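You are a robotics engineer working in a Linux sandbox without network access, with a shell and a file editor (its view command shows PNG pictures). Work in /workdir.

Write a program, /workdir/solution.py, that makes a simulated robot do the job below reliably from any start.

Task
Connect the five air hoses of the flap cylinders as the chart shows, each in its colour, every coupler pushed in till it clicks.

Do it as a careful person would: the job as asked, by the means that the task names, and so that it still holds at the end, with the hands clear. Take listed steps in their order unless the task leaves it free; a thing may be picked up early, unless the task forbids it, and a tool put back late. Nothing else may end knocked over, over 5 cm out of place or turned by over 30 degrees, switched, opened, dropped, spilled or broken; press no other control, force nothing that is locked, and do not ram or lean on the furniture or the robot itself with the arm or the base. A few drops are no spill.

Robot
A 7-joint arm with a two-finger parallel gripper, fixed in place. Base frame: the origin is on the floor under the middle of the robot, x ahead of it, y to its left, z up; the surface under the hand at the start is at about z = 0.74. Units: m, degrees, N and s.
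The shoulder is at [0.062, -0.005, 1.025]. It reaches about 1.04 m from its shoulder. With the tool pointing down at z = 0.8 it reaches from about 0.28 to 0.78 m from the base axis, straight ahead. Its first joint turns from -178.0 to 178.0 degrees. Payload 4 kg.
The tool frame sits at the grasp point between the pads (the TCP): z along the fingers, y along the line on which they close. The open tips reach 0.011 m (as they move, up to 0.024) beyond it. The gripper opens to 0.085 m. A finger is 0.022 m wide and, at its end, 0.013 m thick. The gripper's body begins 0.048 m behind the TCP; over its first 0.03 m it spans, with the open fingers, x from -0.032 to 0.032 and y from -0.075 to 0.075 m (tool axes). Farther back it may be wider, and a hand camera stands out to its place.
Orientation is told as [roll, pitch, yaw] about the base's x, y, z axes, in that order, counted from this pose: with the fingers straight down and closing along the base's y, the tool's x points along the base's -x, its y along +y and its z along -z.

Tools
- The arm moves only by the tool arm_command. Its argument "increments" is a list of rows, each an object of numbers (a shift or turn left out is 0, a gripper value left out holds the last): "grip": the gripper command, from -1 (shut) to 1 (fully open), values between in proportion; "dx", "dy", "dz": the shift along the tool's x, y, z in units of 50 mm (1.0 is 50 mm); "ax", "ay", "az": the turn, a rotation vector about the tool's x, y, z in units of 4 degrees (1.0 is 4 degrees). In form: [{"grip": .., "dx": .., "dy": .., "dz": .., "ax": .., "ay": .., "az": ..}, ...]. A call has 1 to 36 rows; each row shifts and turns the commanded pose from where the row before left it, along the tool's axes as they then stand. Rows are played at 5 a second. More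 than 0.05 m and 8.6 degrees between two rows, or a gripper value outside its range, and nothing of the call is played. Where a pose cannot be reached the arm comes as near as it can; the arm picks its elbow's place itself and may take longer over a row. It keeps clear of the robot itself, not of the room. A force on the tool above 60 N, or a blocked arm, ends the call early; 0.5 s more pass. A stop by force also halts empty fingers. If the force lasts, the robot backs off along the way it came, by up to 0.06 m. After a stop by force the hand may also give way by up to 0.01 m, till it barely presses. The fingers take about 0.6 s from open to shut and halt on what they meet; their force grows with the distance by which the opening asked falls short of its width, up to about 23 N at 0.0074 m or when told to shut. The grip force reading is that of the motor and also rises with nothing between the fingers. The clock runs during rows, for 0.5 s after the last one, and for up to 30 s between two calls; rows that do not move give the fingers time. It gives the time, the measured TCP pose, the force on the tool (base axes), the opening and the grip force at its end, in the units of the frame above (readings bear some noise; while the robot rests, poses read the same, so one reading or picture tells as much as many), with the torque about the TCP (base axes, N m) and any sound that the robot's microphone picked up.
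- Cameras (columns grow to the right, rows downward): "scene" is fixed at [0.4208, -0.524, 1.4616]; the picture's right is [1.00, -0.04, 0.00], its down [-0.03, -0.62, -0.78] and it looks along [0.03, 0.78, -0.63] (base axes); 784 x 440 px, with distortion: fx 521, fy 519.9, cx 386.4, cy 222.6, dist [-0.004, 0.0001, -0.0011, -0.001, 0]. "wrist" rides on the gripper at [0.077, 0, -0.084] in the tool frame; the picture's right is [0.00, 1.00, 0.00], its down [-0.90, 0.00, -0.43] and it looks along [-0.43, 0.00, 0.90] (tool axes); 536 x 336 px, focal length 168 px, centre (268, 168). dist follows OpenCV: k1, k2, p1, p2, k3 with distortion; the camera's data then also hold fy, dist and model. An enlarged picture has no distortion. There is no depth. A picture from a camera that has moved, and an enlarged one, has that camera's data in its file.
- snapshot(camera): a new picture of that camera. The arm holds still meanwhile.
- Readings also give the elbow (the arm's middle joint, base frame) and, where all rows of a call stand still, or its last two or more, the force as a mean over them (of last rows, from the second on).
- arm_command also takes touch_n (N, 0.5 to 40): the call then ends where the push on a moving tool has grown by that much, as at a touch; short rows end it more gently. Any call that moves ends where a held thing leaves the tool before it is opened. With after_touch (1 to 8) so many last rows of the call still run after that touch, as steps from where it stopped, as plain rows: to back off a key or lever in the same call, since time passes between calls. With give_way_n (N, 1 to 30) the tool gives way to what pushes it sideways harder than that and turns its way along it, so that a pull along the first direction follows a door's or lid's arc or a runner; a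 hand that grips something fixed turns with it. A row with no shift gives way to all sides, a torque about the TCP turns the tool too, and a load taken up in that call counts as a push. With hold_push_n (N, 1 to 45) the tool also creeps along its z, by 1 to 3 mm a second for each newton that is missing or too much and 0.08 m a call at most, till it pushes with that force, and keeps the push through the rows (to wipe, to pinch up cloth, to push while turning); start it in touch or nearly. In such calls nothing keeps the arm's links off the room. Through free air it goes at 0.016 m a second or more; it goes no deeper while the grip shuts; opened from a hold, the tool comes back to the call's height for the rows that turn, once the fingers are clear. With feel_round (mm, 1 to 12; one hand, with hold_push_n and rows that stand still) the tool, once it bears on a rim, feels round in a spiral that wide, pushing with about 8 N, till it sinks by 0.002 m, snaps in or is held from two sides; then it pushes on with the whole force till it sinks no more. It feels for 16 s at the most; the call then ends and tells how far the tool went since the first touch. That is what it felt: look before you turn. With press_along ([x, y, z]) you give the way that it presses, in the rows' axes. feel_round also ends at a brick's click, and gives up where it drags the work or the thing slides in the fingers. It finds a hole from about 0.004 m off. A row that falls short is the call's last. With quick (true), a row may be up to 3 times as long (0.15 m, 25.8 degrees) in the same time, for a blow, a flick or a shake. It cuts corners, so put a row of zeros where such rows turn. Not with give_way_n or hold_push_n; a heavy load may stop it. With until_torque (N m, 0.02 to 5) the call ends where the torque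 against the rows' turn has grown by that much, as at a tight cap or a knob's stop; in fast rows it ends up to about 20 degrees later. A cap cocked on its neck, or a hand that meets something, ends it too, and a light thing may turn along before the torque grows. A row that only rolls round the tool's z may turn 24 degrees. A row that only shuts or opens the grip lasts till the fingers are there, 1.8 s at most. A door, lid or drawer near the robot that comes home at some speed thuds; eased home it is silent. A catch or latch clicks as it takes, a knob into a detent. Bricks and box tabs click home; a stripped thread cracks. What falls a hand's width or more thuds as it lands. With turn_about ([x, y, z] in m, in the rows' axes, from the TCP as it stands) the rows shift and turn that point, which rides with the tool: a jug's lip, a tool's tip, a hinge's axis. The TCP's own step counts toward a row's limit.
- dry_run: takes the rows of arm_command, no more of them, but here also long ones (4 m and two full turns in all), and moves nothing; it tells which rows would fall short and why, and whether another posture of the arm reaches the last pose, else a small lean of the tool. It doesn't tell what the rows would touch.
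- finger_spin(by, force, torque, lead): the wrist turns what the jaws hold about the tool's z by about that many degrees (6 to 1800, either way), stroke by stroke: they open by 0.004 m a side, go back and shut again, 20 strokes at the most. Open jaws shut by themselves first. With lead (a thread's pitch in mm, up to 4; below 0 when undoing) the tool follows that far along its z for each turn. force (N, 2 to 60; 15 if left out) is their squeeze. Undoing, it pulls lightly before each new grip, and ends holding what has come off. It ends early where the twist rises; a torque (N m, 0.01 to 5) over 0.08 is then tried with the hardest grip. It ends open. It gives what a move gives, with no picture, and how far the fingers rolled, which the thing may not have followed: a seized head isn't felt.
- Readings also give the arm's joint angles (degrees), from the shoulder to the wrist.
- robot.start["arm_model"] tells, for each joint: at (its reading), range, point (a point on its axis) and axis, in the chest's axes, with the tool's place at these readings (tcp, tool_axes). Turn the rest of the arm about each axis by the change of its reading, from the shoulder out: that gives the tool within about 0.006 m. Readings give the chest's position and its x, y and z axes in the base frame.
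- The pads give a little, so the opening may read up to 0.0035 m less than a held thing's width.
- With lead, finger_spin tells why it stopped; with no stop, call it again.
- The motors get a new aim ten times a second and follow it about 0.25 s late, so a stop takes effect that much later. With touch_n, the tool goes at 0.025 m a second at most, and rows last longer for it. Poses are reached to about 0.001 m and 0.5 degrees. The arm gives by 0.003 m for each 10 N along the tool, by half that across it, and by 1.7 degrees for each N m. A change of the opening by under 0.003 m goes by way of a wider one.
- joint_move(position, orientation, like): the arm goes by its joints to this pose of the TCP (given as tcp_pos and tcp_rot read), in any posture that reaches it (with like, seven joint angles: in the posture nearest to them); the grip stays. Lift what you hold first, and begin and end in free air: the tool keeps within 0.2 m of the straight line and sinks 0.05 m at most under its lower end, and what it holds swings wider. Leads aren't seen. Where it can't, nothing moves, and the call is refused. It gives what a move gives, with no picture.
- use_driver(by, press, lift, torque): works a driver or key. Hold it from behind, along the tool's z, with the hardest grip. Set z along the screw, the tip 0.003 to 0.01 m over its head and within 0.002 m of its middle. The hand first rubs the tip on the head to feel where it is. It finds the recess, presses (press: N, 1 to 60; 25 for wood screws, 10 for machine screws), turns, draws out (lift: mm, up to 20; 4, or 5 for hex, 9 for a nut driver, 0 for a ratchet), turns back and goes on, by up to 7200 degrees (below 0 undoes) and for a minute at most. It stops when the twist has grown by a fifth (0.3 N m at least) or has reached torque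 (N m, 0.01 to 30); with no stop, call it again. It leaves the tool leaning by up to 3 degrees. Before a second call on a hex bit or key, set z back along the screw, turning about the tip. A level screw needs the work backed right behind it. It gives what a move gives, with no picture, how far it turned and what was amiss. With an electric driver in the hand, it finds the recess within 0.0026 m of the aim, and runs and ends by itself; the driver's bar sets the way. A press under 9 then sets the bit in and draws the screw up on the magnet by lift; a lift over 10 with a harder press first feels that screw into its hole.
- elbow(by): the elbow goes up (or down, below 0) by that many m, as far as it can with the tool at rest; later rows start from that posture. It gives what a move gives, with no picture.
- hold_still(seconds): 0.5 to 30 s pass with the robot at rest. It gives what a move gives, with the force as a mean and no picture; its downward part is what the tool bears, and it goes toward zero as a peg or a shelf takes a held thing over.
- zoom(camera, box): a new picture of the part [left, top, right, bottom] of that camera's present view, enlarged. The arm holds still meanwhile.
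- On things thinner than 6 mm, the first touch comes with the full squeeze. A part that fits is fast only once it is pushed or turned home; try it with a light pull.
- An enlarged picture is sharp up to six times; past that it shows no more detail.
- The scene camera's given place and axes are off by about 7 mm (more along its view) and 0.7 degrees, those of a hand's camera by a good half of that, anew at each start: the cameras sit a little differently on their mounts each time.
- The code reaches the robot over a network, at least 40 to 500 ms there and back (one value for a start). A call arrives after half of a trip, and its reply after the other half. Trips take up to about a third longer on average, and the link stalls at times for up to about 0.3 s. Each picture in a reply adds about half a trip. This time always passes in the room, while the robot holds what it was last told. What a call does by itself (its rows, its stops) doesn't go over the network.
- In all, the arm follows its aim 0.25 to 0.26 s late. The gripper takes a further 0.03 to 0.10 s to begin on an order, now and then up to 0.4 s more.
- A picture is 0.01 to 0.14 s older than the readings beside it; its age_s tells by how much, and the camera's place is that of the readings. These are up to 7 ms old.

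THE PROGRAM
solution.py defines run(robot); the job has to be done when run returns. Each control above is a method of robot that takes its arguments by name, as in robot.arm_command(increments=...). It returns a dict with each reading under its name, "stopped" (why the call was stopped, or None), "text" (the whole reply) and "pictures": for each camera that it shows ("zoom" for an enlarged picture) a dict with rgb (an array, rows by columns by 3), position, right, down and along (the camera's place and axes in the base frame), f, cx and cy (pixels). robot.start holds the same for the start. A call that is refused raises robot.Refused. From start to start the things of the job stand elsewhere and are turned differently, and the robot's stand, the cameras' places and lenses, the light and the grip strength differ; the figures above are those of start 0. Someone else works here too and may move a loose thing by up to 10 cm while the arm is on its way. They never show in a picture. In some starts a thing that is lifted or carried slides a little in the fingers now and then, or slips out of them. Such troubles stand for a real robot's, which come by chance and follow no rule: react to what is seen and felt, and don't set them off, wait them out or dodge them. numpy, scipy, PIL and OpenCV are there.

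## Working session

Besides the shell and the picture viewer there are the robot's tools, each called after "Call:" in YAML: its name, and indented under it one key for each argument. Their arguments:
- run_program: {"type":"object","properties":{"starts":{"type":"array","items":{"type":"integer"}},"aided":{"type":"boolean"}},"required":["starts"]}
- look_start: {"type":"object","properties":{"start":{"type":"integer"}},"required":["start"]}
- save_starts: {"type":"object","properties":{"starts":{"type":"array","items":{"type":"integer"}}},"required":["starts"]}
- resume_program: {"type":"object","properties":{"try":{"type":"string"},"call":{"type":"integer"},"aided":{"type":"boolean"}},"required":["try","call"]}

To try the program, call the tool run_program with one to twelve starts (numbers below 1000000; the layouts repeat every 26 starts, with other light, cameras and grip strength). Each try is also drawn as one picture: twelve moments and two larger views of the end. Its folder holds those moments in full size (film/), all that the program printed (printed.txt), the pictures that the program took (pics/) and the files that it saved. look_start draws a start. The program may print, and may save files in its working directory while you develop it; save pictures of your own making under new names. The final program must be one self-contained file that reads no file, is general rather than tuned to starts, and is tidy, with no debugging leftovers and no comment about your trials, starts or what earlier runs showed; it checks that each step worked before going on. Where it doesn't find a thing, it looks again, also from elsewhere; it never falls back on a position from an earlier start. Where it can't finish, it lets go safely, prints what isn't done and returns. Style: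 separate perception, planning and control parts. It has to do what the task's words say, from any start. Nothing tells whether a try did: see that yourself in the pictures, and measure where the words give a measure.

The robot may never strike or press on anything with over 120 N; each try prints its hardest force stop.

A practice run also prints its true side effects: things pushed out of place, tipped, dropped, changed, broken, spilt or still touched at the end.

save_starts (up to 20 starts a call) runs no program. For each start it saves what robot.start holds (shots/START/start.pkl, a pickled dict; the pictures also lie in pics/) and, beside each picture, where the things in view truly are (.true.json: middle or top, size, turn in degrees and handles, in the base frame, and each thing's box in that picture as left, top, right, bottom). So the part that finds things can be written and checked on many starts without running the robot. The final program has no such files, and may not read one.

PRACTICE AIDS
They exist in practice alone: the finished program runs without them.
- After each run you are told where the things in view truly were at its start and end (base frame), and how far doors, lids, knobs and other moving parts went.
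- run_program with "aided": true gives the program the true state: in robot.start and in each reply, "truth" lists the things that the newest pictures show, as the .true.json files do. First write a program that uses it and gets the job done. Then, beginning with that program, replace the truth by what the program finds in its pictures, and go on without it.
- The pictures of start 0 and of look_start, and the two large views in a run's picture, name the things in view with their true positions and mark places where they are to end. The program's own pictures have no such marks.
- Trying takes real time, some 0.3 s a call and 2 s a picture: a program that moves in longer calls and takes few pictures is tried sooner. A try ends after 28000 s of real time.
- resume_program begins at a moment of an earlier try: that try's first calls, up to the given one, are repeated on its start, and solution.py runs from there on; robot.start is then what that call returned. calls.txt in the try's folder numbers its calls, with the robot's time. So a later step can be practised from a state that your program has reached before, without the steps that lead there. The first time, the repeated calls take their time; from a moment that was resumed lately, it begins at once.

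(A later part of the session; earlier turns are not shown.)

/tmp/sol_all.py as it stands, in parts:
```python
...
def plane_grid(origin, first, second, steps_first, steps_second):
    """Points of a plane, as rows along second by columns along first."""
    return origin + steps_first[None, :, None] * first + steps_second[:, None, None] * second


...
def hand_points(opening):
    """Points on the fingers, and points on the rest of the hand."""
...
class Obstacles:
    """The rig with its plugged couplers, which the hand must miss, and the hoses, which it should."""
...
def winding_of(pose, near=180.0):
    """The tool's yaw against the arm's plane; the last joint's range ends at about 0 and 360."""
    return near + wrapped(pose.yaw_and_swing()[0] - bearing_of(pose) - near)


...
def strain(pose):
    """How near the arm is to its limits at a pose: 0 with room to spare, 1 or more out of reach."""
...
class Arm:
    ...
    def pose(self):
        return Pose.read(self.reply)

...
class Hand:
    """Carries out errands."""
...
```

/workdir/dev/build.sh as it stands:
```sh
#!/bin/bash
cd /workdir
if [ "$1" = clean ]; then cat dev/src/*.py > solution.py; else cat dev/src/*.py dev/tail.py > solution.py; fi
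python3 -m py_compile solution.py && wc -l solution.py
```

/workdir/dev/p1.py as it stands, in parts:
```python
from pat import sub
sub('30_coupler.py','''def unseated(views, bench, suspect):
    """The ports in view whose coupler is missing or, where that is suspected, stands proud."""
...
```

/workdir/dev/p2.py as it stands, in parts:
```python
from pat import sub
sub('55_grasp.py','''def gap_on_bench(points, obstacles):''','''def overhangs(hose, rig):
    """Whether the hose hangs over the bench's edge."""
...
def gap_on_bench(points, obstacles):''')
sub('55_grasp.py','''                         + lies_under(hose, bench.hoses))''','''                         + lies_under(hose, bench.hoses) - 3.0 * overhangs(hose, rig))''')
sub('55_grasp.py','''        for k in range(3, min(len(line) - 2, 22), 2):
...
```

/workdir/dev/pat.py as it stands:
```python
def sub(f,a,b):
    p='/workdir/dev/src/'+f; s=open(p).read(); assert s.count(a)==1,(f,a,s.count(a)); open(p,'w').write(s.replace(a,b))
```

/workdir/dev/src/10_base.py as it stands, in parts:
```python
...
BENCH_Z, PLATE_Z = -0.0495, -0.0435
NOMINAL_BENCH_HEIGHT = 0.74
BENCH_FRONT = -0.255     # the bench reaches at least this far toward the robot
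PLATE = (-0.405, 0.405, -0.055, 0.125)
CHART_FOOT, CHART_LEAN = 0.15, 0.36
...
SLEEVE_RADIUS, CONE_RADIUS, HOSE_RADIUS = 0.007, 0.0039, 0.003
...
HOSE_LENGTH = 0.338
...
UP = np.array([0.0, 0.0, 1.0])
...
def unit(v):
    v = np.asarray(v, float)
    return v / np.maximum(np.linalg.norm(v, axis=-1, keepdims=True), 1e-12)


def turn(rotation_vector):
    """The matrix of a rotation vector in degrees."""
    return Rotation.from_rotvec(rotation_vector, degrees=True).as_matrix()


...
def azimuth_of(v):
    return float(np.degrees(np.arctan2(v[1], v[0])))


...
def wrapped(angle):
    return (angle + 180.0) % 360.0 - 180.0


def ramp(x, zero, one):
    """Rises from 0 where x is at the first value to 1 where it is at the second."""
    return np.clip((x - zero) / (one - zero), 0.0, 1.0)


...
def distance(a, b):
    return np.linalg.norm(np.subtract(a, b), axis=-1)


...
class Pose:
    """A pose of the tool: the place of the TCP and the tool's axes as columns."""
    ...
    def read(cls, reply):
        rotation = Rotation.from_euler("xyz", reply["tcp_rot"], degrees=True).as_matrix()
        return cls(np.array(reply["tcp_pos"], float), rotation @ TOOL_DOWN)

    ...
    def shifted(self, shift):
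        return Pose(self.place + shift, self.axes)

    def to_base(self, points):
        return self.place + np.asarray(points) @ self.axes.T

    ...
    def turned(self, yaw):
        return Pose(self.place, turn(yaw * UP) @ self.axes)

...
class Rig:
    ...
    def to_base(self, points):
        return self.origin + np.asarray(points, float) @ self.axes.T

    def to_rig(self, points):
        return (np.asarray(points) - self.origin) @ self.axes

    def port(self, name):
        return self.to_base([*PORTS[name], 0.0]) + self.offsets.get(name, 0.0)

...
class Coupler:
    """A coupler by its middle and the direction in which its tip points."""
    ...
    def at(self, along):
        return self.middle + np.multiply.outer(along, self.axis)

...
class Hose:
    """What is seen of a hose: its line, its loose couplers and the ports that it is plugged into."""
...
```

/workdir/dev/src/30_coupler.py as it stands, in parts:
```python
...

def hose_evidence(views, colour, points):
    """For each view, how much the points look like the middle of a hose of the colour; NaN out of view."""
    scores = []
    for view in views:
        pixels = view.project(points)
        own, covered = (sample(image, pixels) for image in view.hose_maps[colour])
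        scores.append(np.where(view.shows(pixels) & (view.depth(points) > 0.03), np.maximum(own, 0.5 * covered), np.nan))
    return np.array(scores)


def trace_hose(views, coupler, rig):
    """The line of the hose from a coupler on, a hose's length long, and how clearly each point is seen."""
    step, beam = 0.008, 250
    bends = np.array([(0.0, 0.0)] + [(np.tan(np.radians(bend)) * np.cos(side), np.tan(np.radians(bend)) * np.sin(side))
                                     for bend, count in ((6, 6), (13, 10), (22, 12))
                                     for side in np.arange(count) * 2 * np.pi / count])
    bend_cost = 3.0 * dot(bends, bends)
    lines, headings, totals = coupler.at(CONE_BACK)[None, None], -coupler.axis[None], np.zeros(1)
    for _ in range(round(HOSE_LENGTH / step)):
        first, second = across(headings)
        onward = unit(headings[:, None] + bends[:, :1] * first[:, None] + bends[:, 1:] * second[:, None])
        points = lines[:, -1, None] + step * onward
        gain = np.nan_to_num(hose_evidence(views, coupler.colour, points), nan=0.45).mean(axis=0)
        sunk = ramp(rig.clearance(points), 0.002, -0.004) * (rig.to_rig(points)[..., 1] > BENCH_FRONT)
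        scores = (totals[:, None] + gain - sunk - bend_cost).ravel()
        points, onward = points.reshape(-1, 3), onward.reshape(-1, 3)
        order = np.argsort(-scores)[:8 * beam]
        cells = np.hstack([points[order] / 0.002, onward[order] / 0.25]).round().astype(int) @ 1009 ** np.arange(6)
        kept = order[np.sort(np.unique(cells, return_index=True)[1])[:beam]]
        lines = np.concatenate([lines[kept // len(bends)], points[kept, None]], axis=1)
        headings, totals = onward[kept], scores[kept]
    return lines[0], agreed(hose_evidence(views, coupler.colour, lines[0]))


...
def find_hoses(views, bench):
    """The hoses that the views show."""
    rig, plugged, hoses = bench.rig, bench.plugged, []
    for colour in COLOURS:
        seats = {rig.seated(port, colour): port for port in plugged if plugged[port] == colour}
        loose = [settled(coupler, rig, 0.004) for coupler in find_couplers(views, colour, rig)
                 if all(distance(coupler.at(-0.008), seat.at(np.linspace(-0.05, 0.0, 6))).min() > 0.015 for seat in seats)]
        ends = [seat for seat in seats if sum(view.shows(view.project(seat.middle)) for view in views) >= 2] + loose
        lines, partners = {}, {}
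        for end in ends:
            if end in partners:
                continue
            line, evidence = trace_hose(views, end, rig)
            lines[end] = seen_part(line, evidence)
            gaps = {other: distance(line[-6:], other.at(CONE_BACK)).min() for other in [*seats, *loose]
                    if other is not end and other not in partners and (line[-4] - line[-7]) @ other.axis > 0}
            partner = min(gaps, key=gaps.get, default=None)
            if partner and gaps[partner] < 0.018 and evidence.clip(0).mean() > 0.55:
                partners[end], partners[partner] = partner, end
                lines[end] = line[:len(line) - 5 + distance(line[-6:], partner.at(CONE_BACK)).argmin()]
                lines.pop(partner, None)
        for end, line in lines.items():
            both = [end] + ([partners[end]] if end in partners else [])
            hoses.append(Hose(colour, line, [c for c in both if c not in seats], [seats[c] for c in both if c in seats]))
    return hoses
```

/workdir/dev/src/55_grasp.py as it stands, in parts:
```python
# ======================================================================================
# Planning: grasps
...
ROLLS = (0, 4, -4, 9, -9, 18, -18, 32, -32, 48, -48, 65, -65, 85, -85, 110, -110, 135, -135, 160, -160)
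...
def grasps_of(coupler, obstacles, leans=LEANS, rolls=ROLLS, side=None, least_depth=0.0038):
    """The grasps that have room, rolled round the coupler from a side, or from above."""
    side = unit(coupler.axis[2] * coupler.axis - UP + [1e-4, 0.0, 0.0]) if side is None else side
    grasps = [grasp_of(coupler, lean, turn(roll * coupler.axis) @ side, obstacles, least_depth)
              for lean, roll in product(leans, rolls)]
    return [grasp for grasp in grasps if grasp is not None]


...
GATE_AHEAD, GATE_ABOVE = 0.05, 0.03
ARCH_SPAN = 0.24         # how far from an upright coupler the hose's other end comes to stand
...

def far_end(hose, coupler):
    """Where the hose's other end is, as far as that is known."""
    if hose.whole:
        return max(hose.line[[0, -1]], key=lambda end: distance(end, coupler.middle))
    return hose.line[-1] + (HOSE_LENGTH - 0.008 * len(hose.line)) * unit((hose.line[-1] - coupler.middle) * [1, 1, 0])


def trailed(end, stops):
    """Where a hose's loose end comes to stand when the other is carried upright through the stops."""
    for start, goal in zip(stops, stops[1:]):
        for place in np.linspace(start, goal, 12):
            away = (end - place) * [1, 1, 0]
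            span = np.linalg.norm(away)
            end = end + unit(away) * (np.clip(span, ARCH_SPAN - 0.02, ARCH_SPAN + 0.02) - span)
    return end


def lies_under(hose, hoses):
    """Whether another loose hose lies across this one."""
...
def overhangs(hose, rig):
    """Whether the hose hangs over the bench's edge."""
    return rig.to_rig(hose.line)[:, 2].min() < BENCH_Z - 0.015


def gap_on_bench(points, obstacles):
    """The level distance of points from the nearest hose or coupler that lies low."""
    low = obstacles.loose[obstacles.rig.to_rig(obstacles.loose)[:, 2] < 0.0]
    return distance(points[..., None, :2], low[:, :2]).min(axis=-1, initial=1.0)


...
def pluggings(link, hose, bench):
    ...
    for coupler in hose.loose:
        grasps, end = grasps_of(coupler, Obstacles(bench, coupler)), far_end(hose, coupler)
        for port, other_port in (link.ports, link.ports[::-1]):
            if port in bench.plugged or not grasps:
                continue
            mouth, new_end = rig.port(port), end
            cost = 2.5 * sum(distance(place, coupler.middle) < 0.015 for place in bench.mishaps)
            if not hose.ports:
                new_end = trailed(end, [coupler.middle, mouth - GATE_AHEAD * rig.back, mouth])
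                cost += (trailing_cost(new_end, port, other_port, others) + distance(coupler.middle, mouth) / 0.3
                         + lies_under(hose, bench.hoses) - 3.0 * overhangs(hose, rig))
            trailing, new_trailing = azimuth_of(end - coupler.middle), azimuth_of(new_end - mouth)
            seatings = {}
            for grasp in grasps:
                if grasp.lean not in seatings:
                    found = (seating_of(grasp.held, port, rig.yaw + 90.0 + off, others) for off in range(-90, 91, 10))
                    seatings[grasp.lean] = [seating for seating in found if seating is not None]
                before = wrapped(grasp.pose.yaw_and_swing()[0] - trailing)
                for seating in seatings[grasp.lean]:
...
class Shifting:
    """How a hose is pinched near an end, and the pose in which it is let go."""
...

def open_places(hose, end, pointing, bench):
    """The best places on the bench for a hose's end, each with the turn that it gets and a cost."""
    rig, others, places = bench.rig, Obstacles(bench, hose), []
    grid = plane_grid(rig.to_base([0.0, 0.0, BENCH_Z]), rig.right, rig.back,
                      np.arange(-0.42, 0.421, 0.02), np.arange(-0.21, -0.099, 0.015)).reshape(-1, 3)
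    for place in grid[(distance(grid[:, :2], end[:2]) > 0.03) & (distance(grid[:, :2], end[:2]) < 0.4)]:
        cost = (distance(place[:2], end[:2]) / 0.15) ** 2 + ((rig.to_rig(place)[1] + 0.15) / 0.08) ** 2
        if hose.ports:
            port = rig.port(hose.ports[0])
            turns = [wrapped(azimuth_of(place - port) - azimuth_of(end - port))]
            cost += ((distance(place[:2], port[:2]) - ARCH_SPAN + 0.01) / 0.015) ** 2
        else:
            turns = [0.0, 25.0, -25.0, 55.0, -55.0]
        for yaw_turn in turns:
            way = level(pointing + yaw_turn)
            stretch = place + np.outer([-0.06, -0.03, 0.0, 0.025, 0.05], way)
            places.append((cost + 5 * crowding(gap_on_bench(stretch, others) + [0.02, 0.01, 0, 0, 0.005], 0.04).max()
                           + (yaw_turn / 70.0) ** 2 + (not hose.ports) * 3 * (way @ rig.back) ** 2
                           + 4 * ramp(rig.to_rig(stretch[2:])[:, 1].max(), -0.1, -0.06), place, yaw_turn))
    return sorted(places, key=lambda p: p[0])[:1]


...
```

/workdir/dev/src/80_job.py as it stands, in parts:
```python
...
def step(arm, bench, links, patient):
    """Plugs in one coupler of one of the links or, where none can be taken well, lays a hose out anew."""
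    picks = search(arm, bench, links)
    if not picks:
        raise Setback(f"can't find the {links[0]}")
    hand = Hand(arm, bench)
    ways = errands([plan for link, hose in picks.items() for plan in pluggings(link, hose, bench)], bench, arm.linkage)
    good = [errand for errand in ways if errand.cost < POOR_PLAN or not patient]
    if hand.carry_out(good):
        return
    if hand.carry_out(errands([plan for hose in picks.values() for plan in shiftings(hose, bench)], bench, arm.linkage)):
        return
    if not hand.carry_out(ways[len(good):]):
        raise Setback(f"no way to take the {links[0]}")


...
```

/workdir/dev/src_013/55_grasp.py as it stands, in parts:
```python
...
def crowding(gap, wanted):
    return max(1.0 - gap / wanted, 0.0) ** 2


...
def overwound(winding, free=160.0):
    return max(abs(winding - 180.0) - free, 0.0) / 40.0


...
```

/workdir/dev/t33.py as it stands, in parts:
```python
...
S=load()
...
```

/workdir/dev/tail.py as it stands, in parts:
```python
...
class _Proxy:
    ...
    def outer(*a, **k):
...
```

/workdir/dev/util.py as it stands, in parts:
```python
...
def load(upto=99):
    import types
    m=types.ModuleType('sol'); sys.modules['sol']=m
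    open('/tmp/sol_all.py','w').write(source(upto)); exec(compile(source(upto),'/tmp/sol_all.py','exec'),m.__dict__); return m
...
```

```bash
cd /workdir/dev; cat > p3.py <<'EOF'
from pat import sub
sub('55_grasp.py','''def trailed(end, stops):
    """Where a hose's loose end comes to stand when the other is carried upright through the stops."""
    for start, goal in zip(stops, stops[1:]):
        for place in np.linspace(start, goal, 12):
            away = (end - place) * [1, 1, 0]
            span = np.linalg.norm(away)
            end = end + unit(away) * (np.clip(span, ARCH_SPAN - 0.02, ARCH_SPAN + 0.02) - span)
    return end
''','''def trailed(end, stops, chord):
    """Where a hose's loose end comes to lie when the other is carried through the stops, about a chord away."""
    for start, goal in zip(stops, stops[1:]):
        for place in np.linspace(start, goal, 12):
            away = (end - place) * [1, 1, 0]
            span = np.linalg.norm(away)
            end = end + unit(away) * (np.clip(span, chord - 0.02, chord + 0.02) - span)
    return end
''')
sub('55_grasp.py','trailed(end, [coupler.middle, mouth - GATE_AHEAD * rig.back, mouth])','trailed(end, [coupler.middle, mouth - GATE_AHEAD * rig.back, mouth], ARCH_SPAN)')
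s=open('/workdir/dev/src/55_grasp.py').read()
a=s.index('def open_places('); b=s.index('# ======',a)
new='''def open_place(hose, line, bench):
    """The best place on the bench for the first end of the hose's line: its cost, the place and the hose's turn."""
    rig, others, end, places = bench.rig, Obstacles(bench, hose), line[0], []
    tail = rig.port(hose.ports[0]) if hose.ports else far_end(hose, end)
    grid = plane_grid(rig.to_base([0.0, 0.0, BENCH_Z]), rig.right, rig.back,
                      np.arange(-0.42, 0.421, 0.02), np.arange(-0.205, -0.099, 0.015)).reshape(-1, 3)
    for place in grid[(distance(grid[:, :2], end[:2]) > 0.03) & (distance(grid[:, :2], end[:2]) < 0.5)]:
        new_tail = tail if hose.ports else trailed(tail, [end, place], HOSE_LENGTH - 0.01)
        way = unit((place - new_tail) * [1, 1, 0])
        yaw_turn = wrapped(azimuth_of(way) - azimuth_of(end - tail))
        stretch = place + np.outer([-0.06, -0.03, 0.0, 0.025, 0.05], way)
        cost = ((distance(place[:2], end[:2]) / 0.25) ** 2 + ((rig.to_rig(place)[1] + 0.15) / 0.08) ** 2
                + 5 * crowding(gap_on_bench(stretch, others) + [0.02, 0.01, 0, 0, 0.005], 0.04).max()
                + (yaw_turn / 90.0) ** 2 + 4 * ramp(rig.to_rig(stretch[2:])[:, 1].max(), -0.1, -0.06))
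        if hose.ports:
            cost += ((distance(place[:2], tail[:2]) - ARCH_SPAN + 0.01) / 0.015) ** 2
        else:
            u, v, _ = rig.to_rig(np.linspace(place, new_tail - 0.04 * way, 12)).T
            cost += (3 * np.mean((v > PLATE[2]) & (np.abs(u) < PLATE[1])) + 2 * (way @ rig.back) ** 2
                     + 20 * np.mean((v < BENCH_FRONT) | (np.abs(u) > BENCH_SIDE)))
        places.append((cost, place, yaw_turn))
    return min(places, key=lambda p: p[0], default=None)


def pinches_near(hose, line, bench):
    """Ways to pinch the hose near the first end of its line: the grasp, the width that it holds and a cost."""
    pinches = [(grasp, 2 * SLEEVE_RADIUS, 0.0) for coupler in hose.loose if distance(coupler.middle, line[0]) < 0.05
               for axis in (coupler.axis, -coupler.axis)
               for grasp in grasps_of(replace(coupler, middle=coupler.at(-0.006), axis=axis),
                                      Obstacles(bench, coupler), (0.0, 20.0), ROLLS[:7], least_depth=0.0013)]
    for k in range(3, min(len(line) - 2, 22), 2):
        if bench.rig.to_rig(line[k])[2] < 0.15:
            pinches += [(grasp, 2 * HOSE_RADIUS, (k / 14.0) ** 2) for axis in np.outer([1, -1], unit(line[k - 2] - line[k + 2]))
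                        for grasp in grasps_of(Coupler(hose.colour, line[k], axis), Obstacles(bench),
                                               (0.0, 25.0), (0, 18, -18), least_depth=0.0013)]
    return pinches


def shiftings(hose, bench):
    """All ways to lay a loose end of the hose where there is room to take its coupler."""
    floor, plans = bench.rig.origin[2] + BENCH_Z, []
    lines = [hose.line[::-1]] if hose.ports else [hose.line, hose.line[::-1]] if hose.whole else [hose.line]
    for line in lines:
        if len(line) > 6 and (best := open_place(hose, line, bench)):
            cost, place, yaw_turn = best
            for grasp, width, remoteness in pinches_near(hose, line, bench):
                goal = Pose(place + turn(yaw_turn * UP) @ (grasp.pose.place - line[0]), grasp.pose.turned(yaw_turn).axes)
                lowest = goal.to_base(hand_points(0.032)[0])[:, 2].min()
                goal = goal.shifted(max(floor + 0.002 - lowest, 0.03 * bool(hose.ports)) * UP)
                winding = winding_of(grasp.pose, 180.0 - yaw_turn / 2)
                failures = sum(distance(mishap, grasp.coupler.middle) < 0.012 for mishap in bench.mishaps)
                plans.append(Shifting(hose, grasp, width, goal, winding, yaw_turn, (
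                    cost + grasp.cost + remoteness + 1.5 * failures + strain(goal) ** 2
                    + 2 * max(overwound(winding), overwound(winding + yaw_turn)))))
    return plans


'''
open('/workdir/dev/src/55_grasp.py','w').write(s[:a]+new+s[b:])
sub('55_grasp.py','''def far_end(hose, coupler):
    """Where the hose's other end is, as far as that is known."""
    if hose.whole:
        return max(hose.line[[0, -1]], key=lambda end: distance(end, coupler.middle))
    return hose.line[-1] + (HOSE_LENGTH - 0.008 * len(hose.line)) * unit((hose.line[-1] - coupler.middle) * [1, 1, 0])
''','''def far_end(hose, near_end):
    """Where the hose's other end is, as far as that is known."""
    if hose.whole:
        return max(hose.line[[0, -1]], key=lambda end: distance(end, near_end))
    return hose.line[-1] + (HOSE_LENGTH - TRACE_STEP * len(hose.line)) * unit((hose.line[-1] - near_end) * [1, 1, 0])
''')
sub('55_grasp.py','far_end(hose, coupler)\n','far_end(hose, coupler.middle)\n')
sub('30_coupler.py','''    step, beam = 0.008, 250
''','''    step, beam = TRACE_STEP, 250
''')
sub('30_coupler.py','''def hose_evidence(''','''TRACE_STEP = 0.008


def hose_evidence(''')
sub('10_base.py','''BENCH_FRONT = -0.255     # the bench reaches at least this far toward the robot
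''','''BENCH_FRONT, BENCH_SIDE = -0.255, 0.53     # the bench reaches at least this far toward the robot and to the sides
''')
sub('30_coupler.py','''        for end, line in lines.items():
            both = [end] + ([partners[end]] if end in partners else [])
            hoses.append(Hose(colour, line, [c for c in both if c not in seats], [seats[c] for c in both if c in seats]))
''','''        for end, line in lines.items():
            if end in partners or all(distance(lines[whole], end.at(-0.008)).min() > 0.012 for whole in partners if whole in lines):
                both = [end] + ([partners[end]] if end in partners else [])
                hoses.append(Hose(colour, line, [c for c in both if c not in seats], [seats[c] for c in both if c in seats]))
''')
EOF
python3 p3.py; python3 t33.py; python3 - <<'EOF'
import json,glob
for st in (0,1,5,24):
    d=json.load(open(glob.glob(f'/workdir/shots/{st}/pics/000_scene*.true.json')[0]))
    d=d.get('things',d) if isinstance(d,dict) else d
    print(st,[ (x['name'],x.get('centre') or x.get('top'),x.get('size'),x.get('turn') or x.get('yaw')) for x in d if 'hose' not in x['name']][:6])
EOF
```

```text
red 9 ['IN'] [] False False
blue 2 ['B'] [] False False
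blue 43 [] [array([ 0.411, -0.349, -0.099]), array([ 0.422,  0.009, -0.042])] True True
yellow 43 [] [array([ 0.073, -0.154, -0.042]), array([ 0.454, -0.139, -0.039])] False False
yellow hose from C to right ROD 3.21 [ 0.073 -0.154 -0.042] C 0.1
yellow hose from C to right ROD 6.91 [ 0.073 -0.154 -0.042] right ROD 0.1
yellow hose from C to right ROD 7.22 [ 0.073 -0.154 -0.042] right ROD 0.1
0 [] [ 0.41099573 -0.34881259 -0.09916609] [-0.10586657 -0.78844085 -0.60593176]
0 [] [ 0.42184061  0.00948143 -0.0425    ] [0.16282638 0.98665474 0.        ]
0 []
3.44 [ 0.402 -0.271 -0.047] 0.006 [ 0.405 -0.125  0.01 ] 1.402245977992152
3.88 [ 0.393 -0.241 -0.04 ] 0.006 [ 0.396 -0.098  0.011] 1.402245977992152
3.88 [ 0.393 -0.241 -0.04 ] 0.006 [ 0.399 -0.106  0.01 ] 1.402245977992152
[-0.10757546 -0.51195525  0.23473712]
0 []
1 []
5 []
24 []
```

```bash
cd /workdir/dev; cat > p4.py <<'EOF'
from pat import sub
sub('55_grasp.py','''            cost += (3 * np.mean((v > PLATE[2]) & (np.abs(u) < PLATE[1])) + 2 * (way @ rig.back) ** 2
                     + 20 * np.mean((v < BENCH_FRONT) | (np.abs(u) > BENCH_SIDE)))
''','''            pushed = max((new_tail - tail) @ unit(tail - end), 0.0)
            cost += (3 * np.mean((v > PLATE[2]) & (np.abs(u) < PLATE[1])) + 2 * (way @ rig.back) ** 2
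                     + 20 * np.mean((v < BENCH_FRONT) | (np.abs(u) > BENCH_SIDE)) + (pushed / 0.06) ** 2)
''')
sub('55_grasp.py','''                lowest = goal.to_base(hand_points(0.032)[0])[:, 2].min()
                goal = goal.shifted(max(floor + 0.002 - lowest, 0.03 * bool(hose.ports)) * UP)
''','''                rise = floor + 0.002 - goal.to_base(hand_points(0.032)[0])[:, 2].min()
                goal = goal.shifted((max(rise, 0.03) if hose.ports else rise) * UP)
''')
EOF
python3 p4.py; cat >> t33.py <<'EOF'
for line in (h.line,h.line[::-1]):
    c,p,y=S.open_place(h,line,b); print(rig.to_rig(line[0]).round(2),c,rig.to_rig(p).round(2),y, rig.to_rig(S.trailed(line[-1],[line[0],p],0.328)).round(2))
EOF
python3 t33.py | tail -6; head -c 900 ../shots/24/pics/000_scene.true.json
```

```text
4.33 [ 0.402 -0.271 -0.047] 0.006 [ 0.184 -0.155 -0.023] -52.72583573873385
4.53 [ 0.393 -0.241 -0.04 ] 0.006 [ 0.195 -0.139 -0.023] -52.72583573873385
4.65 [ 0.393 -0.241 -0.04 ] 0.006 [ 0.2   -0.131 -0.023] -52.72583573873385
[-0.10757546 -0.51195525  0.23473712]
[ 0.41 -0.33 -0.08] 3.6330289152993744 [ 0.14 -0.21 -0.05] -52.72583573873385 [ 0.42  0.   -0.04]
[ 0.42 -0.01 -0.04] 6.4003891779118405 [-0.06 -0.13 -0.05] 70.39413197006633 [ 0.27 -0.25 -0.08]
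{"time_s": 0.0, "things": [{"name": "air hose", "centre": [0.144, 0.348, 0.744], "corners": [[0.006, 0.443, 0.747], [0.276, 0.245, 0.747], [0.276, 0.245, 0.747], [0.006, 0.443, 0.747]], "top_z": 0.747, "box": [245, 148, 327, 196]}, {"name": "hose coupler", "centre": [-0.012, 0.456, 0.747], "size": [0.014, 0.015, 0.047], "yaw": 59.0, "tilt": 90, "foot_top_z": [0.74, 0.754], "box": [235, 142, 246, 151]}, {"name": "hose coupler", "centre": [0.294, 0.232, 0.747], "size": [0.014, 0.015, 0.047], "yaw": -128.0, "tilt": 90, "foot_top_z": [0.74, 0.754], "box": [326, 194, 341, 204]}, {"name": "air hose", "centre": [0.231, 0.434, 0.744], "corners": [[0.318, 0.291, 0.747], [0.318, 0.291, 0.747], [0.136, 0.572, 0.747], [0.136, 0.572, 0.747]], "top_z": 0.747, "box": [293, 123, 343, 183]}, {"name": "hose coupler", "centre": [0.124, 0.591, 0.747], "size": [0.014, 0.015, 0.047], "yaw": 63.0, "tilt": 90, 
```

```bash
cd /workdir/dev; cat > p5.py <<'EOF'
from pat import sub
sub('55_grasp.py','''                         + lies_under(hose, bench.hoses) - 3.0 * overhangs(hose, rig))''','''                         + lies_under(hose, bench.hoses))''')
sub('80_job.py','''    hand = Hand(arm, bench)
''','''    if patient:
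        picks = {link: hose for link, hose in picks.items() if overhangs(hose, bench.rig)} or picks
    hand = Hand(arm, bench)
''')
EOF
python3 p5.py; ./build.sh; python3 t19.py 2>&1 | head -30
```

```text
2108 solution.py
013_start12 43 [] 2
  100 1.1 0.7
     3.08 2.97 1.77 [ 0.344 -0.079 -0.042] 45.0 120 -58 [ 11.  12.   0.  93.  18.  61. -64.] 13 45 right REAR
     3.52 3.38 1.77 [ 0.344 -0.079 -0.042] 45.0 120 -78 [ 11.  12.   0.  93.  18.  61. -64.] 13 47 right REAR
     5.56 4.05 2.06 [-0.035 -0.079 -0.04 ] 45.0 321 53 [-32.  23. -35.  82.  -2.  79. 136.] 15 47 D
  43 1.5 0.2
     0.42 0.39 0.23 [-0.029 -0.079 -0.041] 20.0 101 9 [ 37.  13.   0.  89.   5.  74. -80.] 12 16 [-0.045 -0.136 -0.02 ]
     1.19 1.17 1.01 [ 0.338 -0.079 -0.042] 0.0 320 -9 [ -6.  23.   0.  77.  -2.  56. 141.] 13 16 [ 0.341 -0.135 -0.022]
     1.19 1.18 1.02 [ 0.338 -0.079 -0.042] 0.0 140 -9 [ -6.  27.   0.  76.  -2.  57. -39.] 12 16 [ 0.333 -0.133 -0.022]
013_start18 43 ['right REAR'] 0
  0 0.0 0.0
  96 0.5 0.3
     0.44 0.41 0.0 [-0.016 -0.065  0.001] 25.0 292 26 [ 60.  17.   0.  87.  17.  61. 104.] 12 18 [ 0.026 -0.154  0.02 ]
     0.69 0.61 0.0 [-0.    -0.053  0.026] 0.0 277 26 [69. 22.  0. 82. 26. 63. 90.] 14 18 [ 0.031 -0.135  0.037]
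     0.86 0.49 0.01 [-0.009 -0.059  0.014] 0.0 99 26 [ 97.  24.  35.  87.  11.  59. -78.] 14 18 [ 0.024 -0.15   0.017]
013_start0 43 [] 2
  273 1.6 0.7
     2.75 2.48 0.14 [-0.098 -0.217 -0.042] 45.0 54 -38 [  88.   17.    0.   87.   15.   87. -136.] 13 45 IN
     2.94 2.66 0.14 [-0.098 -0.217 -0.042] 45.0 54 -58 [ 114.   18.   35.   87.    6.   85. -126.] 13 46 IN
     3.1 2.87 0.14 [-0.098 -0.217 -0.042] 45.0 54 -18 [  88.   17.    0.   87.   15.   87. -136.] 13 44 IN
  113 3.0 0.3
     0.55 0.53 0.08 [-0.429 -0.206 -0.043] 25.0 40 -14 [  95.   24.    0.   76.    7.   66. -141.] 13 17 [-0.408 -0.134 -0.022]
     0.58 0.56 0.16 [-0.471 -0.205 -0.042] 0.0 42 -14 [  90.   22.    0.   81.   -0.   61. -138.] 12 18 [-0.442 -0.124 -0.024]
     0.64 0.61 0.14 [-0.104 -0.217 -0.042] 0.0 81 4 [ 52.  13.   0.  89.  -0.  79. -99.] 12 20 [-0.007 -0.19  -0.024]
12 [-0.16 -0.51  0.23]
 rig [1, 1, 1, 1, 1, 1] 0.3
  -0.21 0.2 [[111, -1, 0, 110, 30, 81, -71], [-10, -14, 0, 121, -31, 78, 60], [51, 22, 0, 64, -1, 103, -6]] [[-0.15, -0.12, 0.4], [0.15, -0.12, 0.4], [0.0, 0.12, 0.42]]
  0.21 0.2 [[-39, -12, 0, 128, -41, 50, 131], [-43, 45, 0, 53, -34, 103, 105], [-3, 34, 0, 44, -3, 103, 67]] [[-0.15, -0.19, 0.37], [0.15, -0.19, 0.37], [-0.0, 0.05, 0.44]]
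18 [-0.06 -0.66  0.24]
 rig [1, 1, 1, 1, 1, 1] 0.3
```

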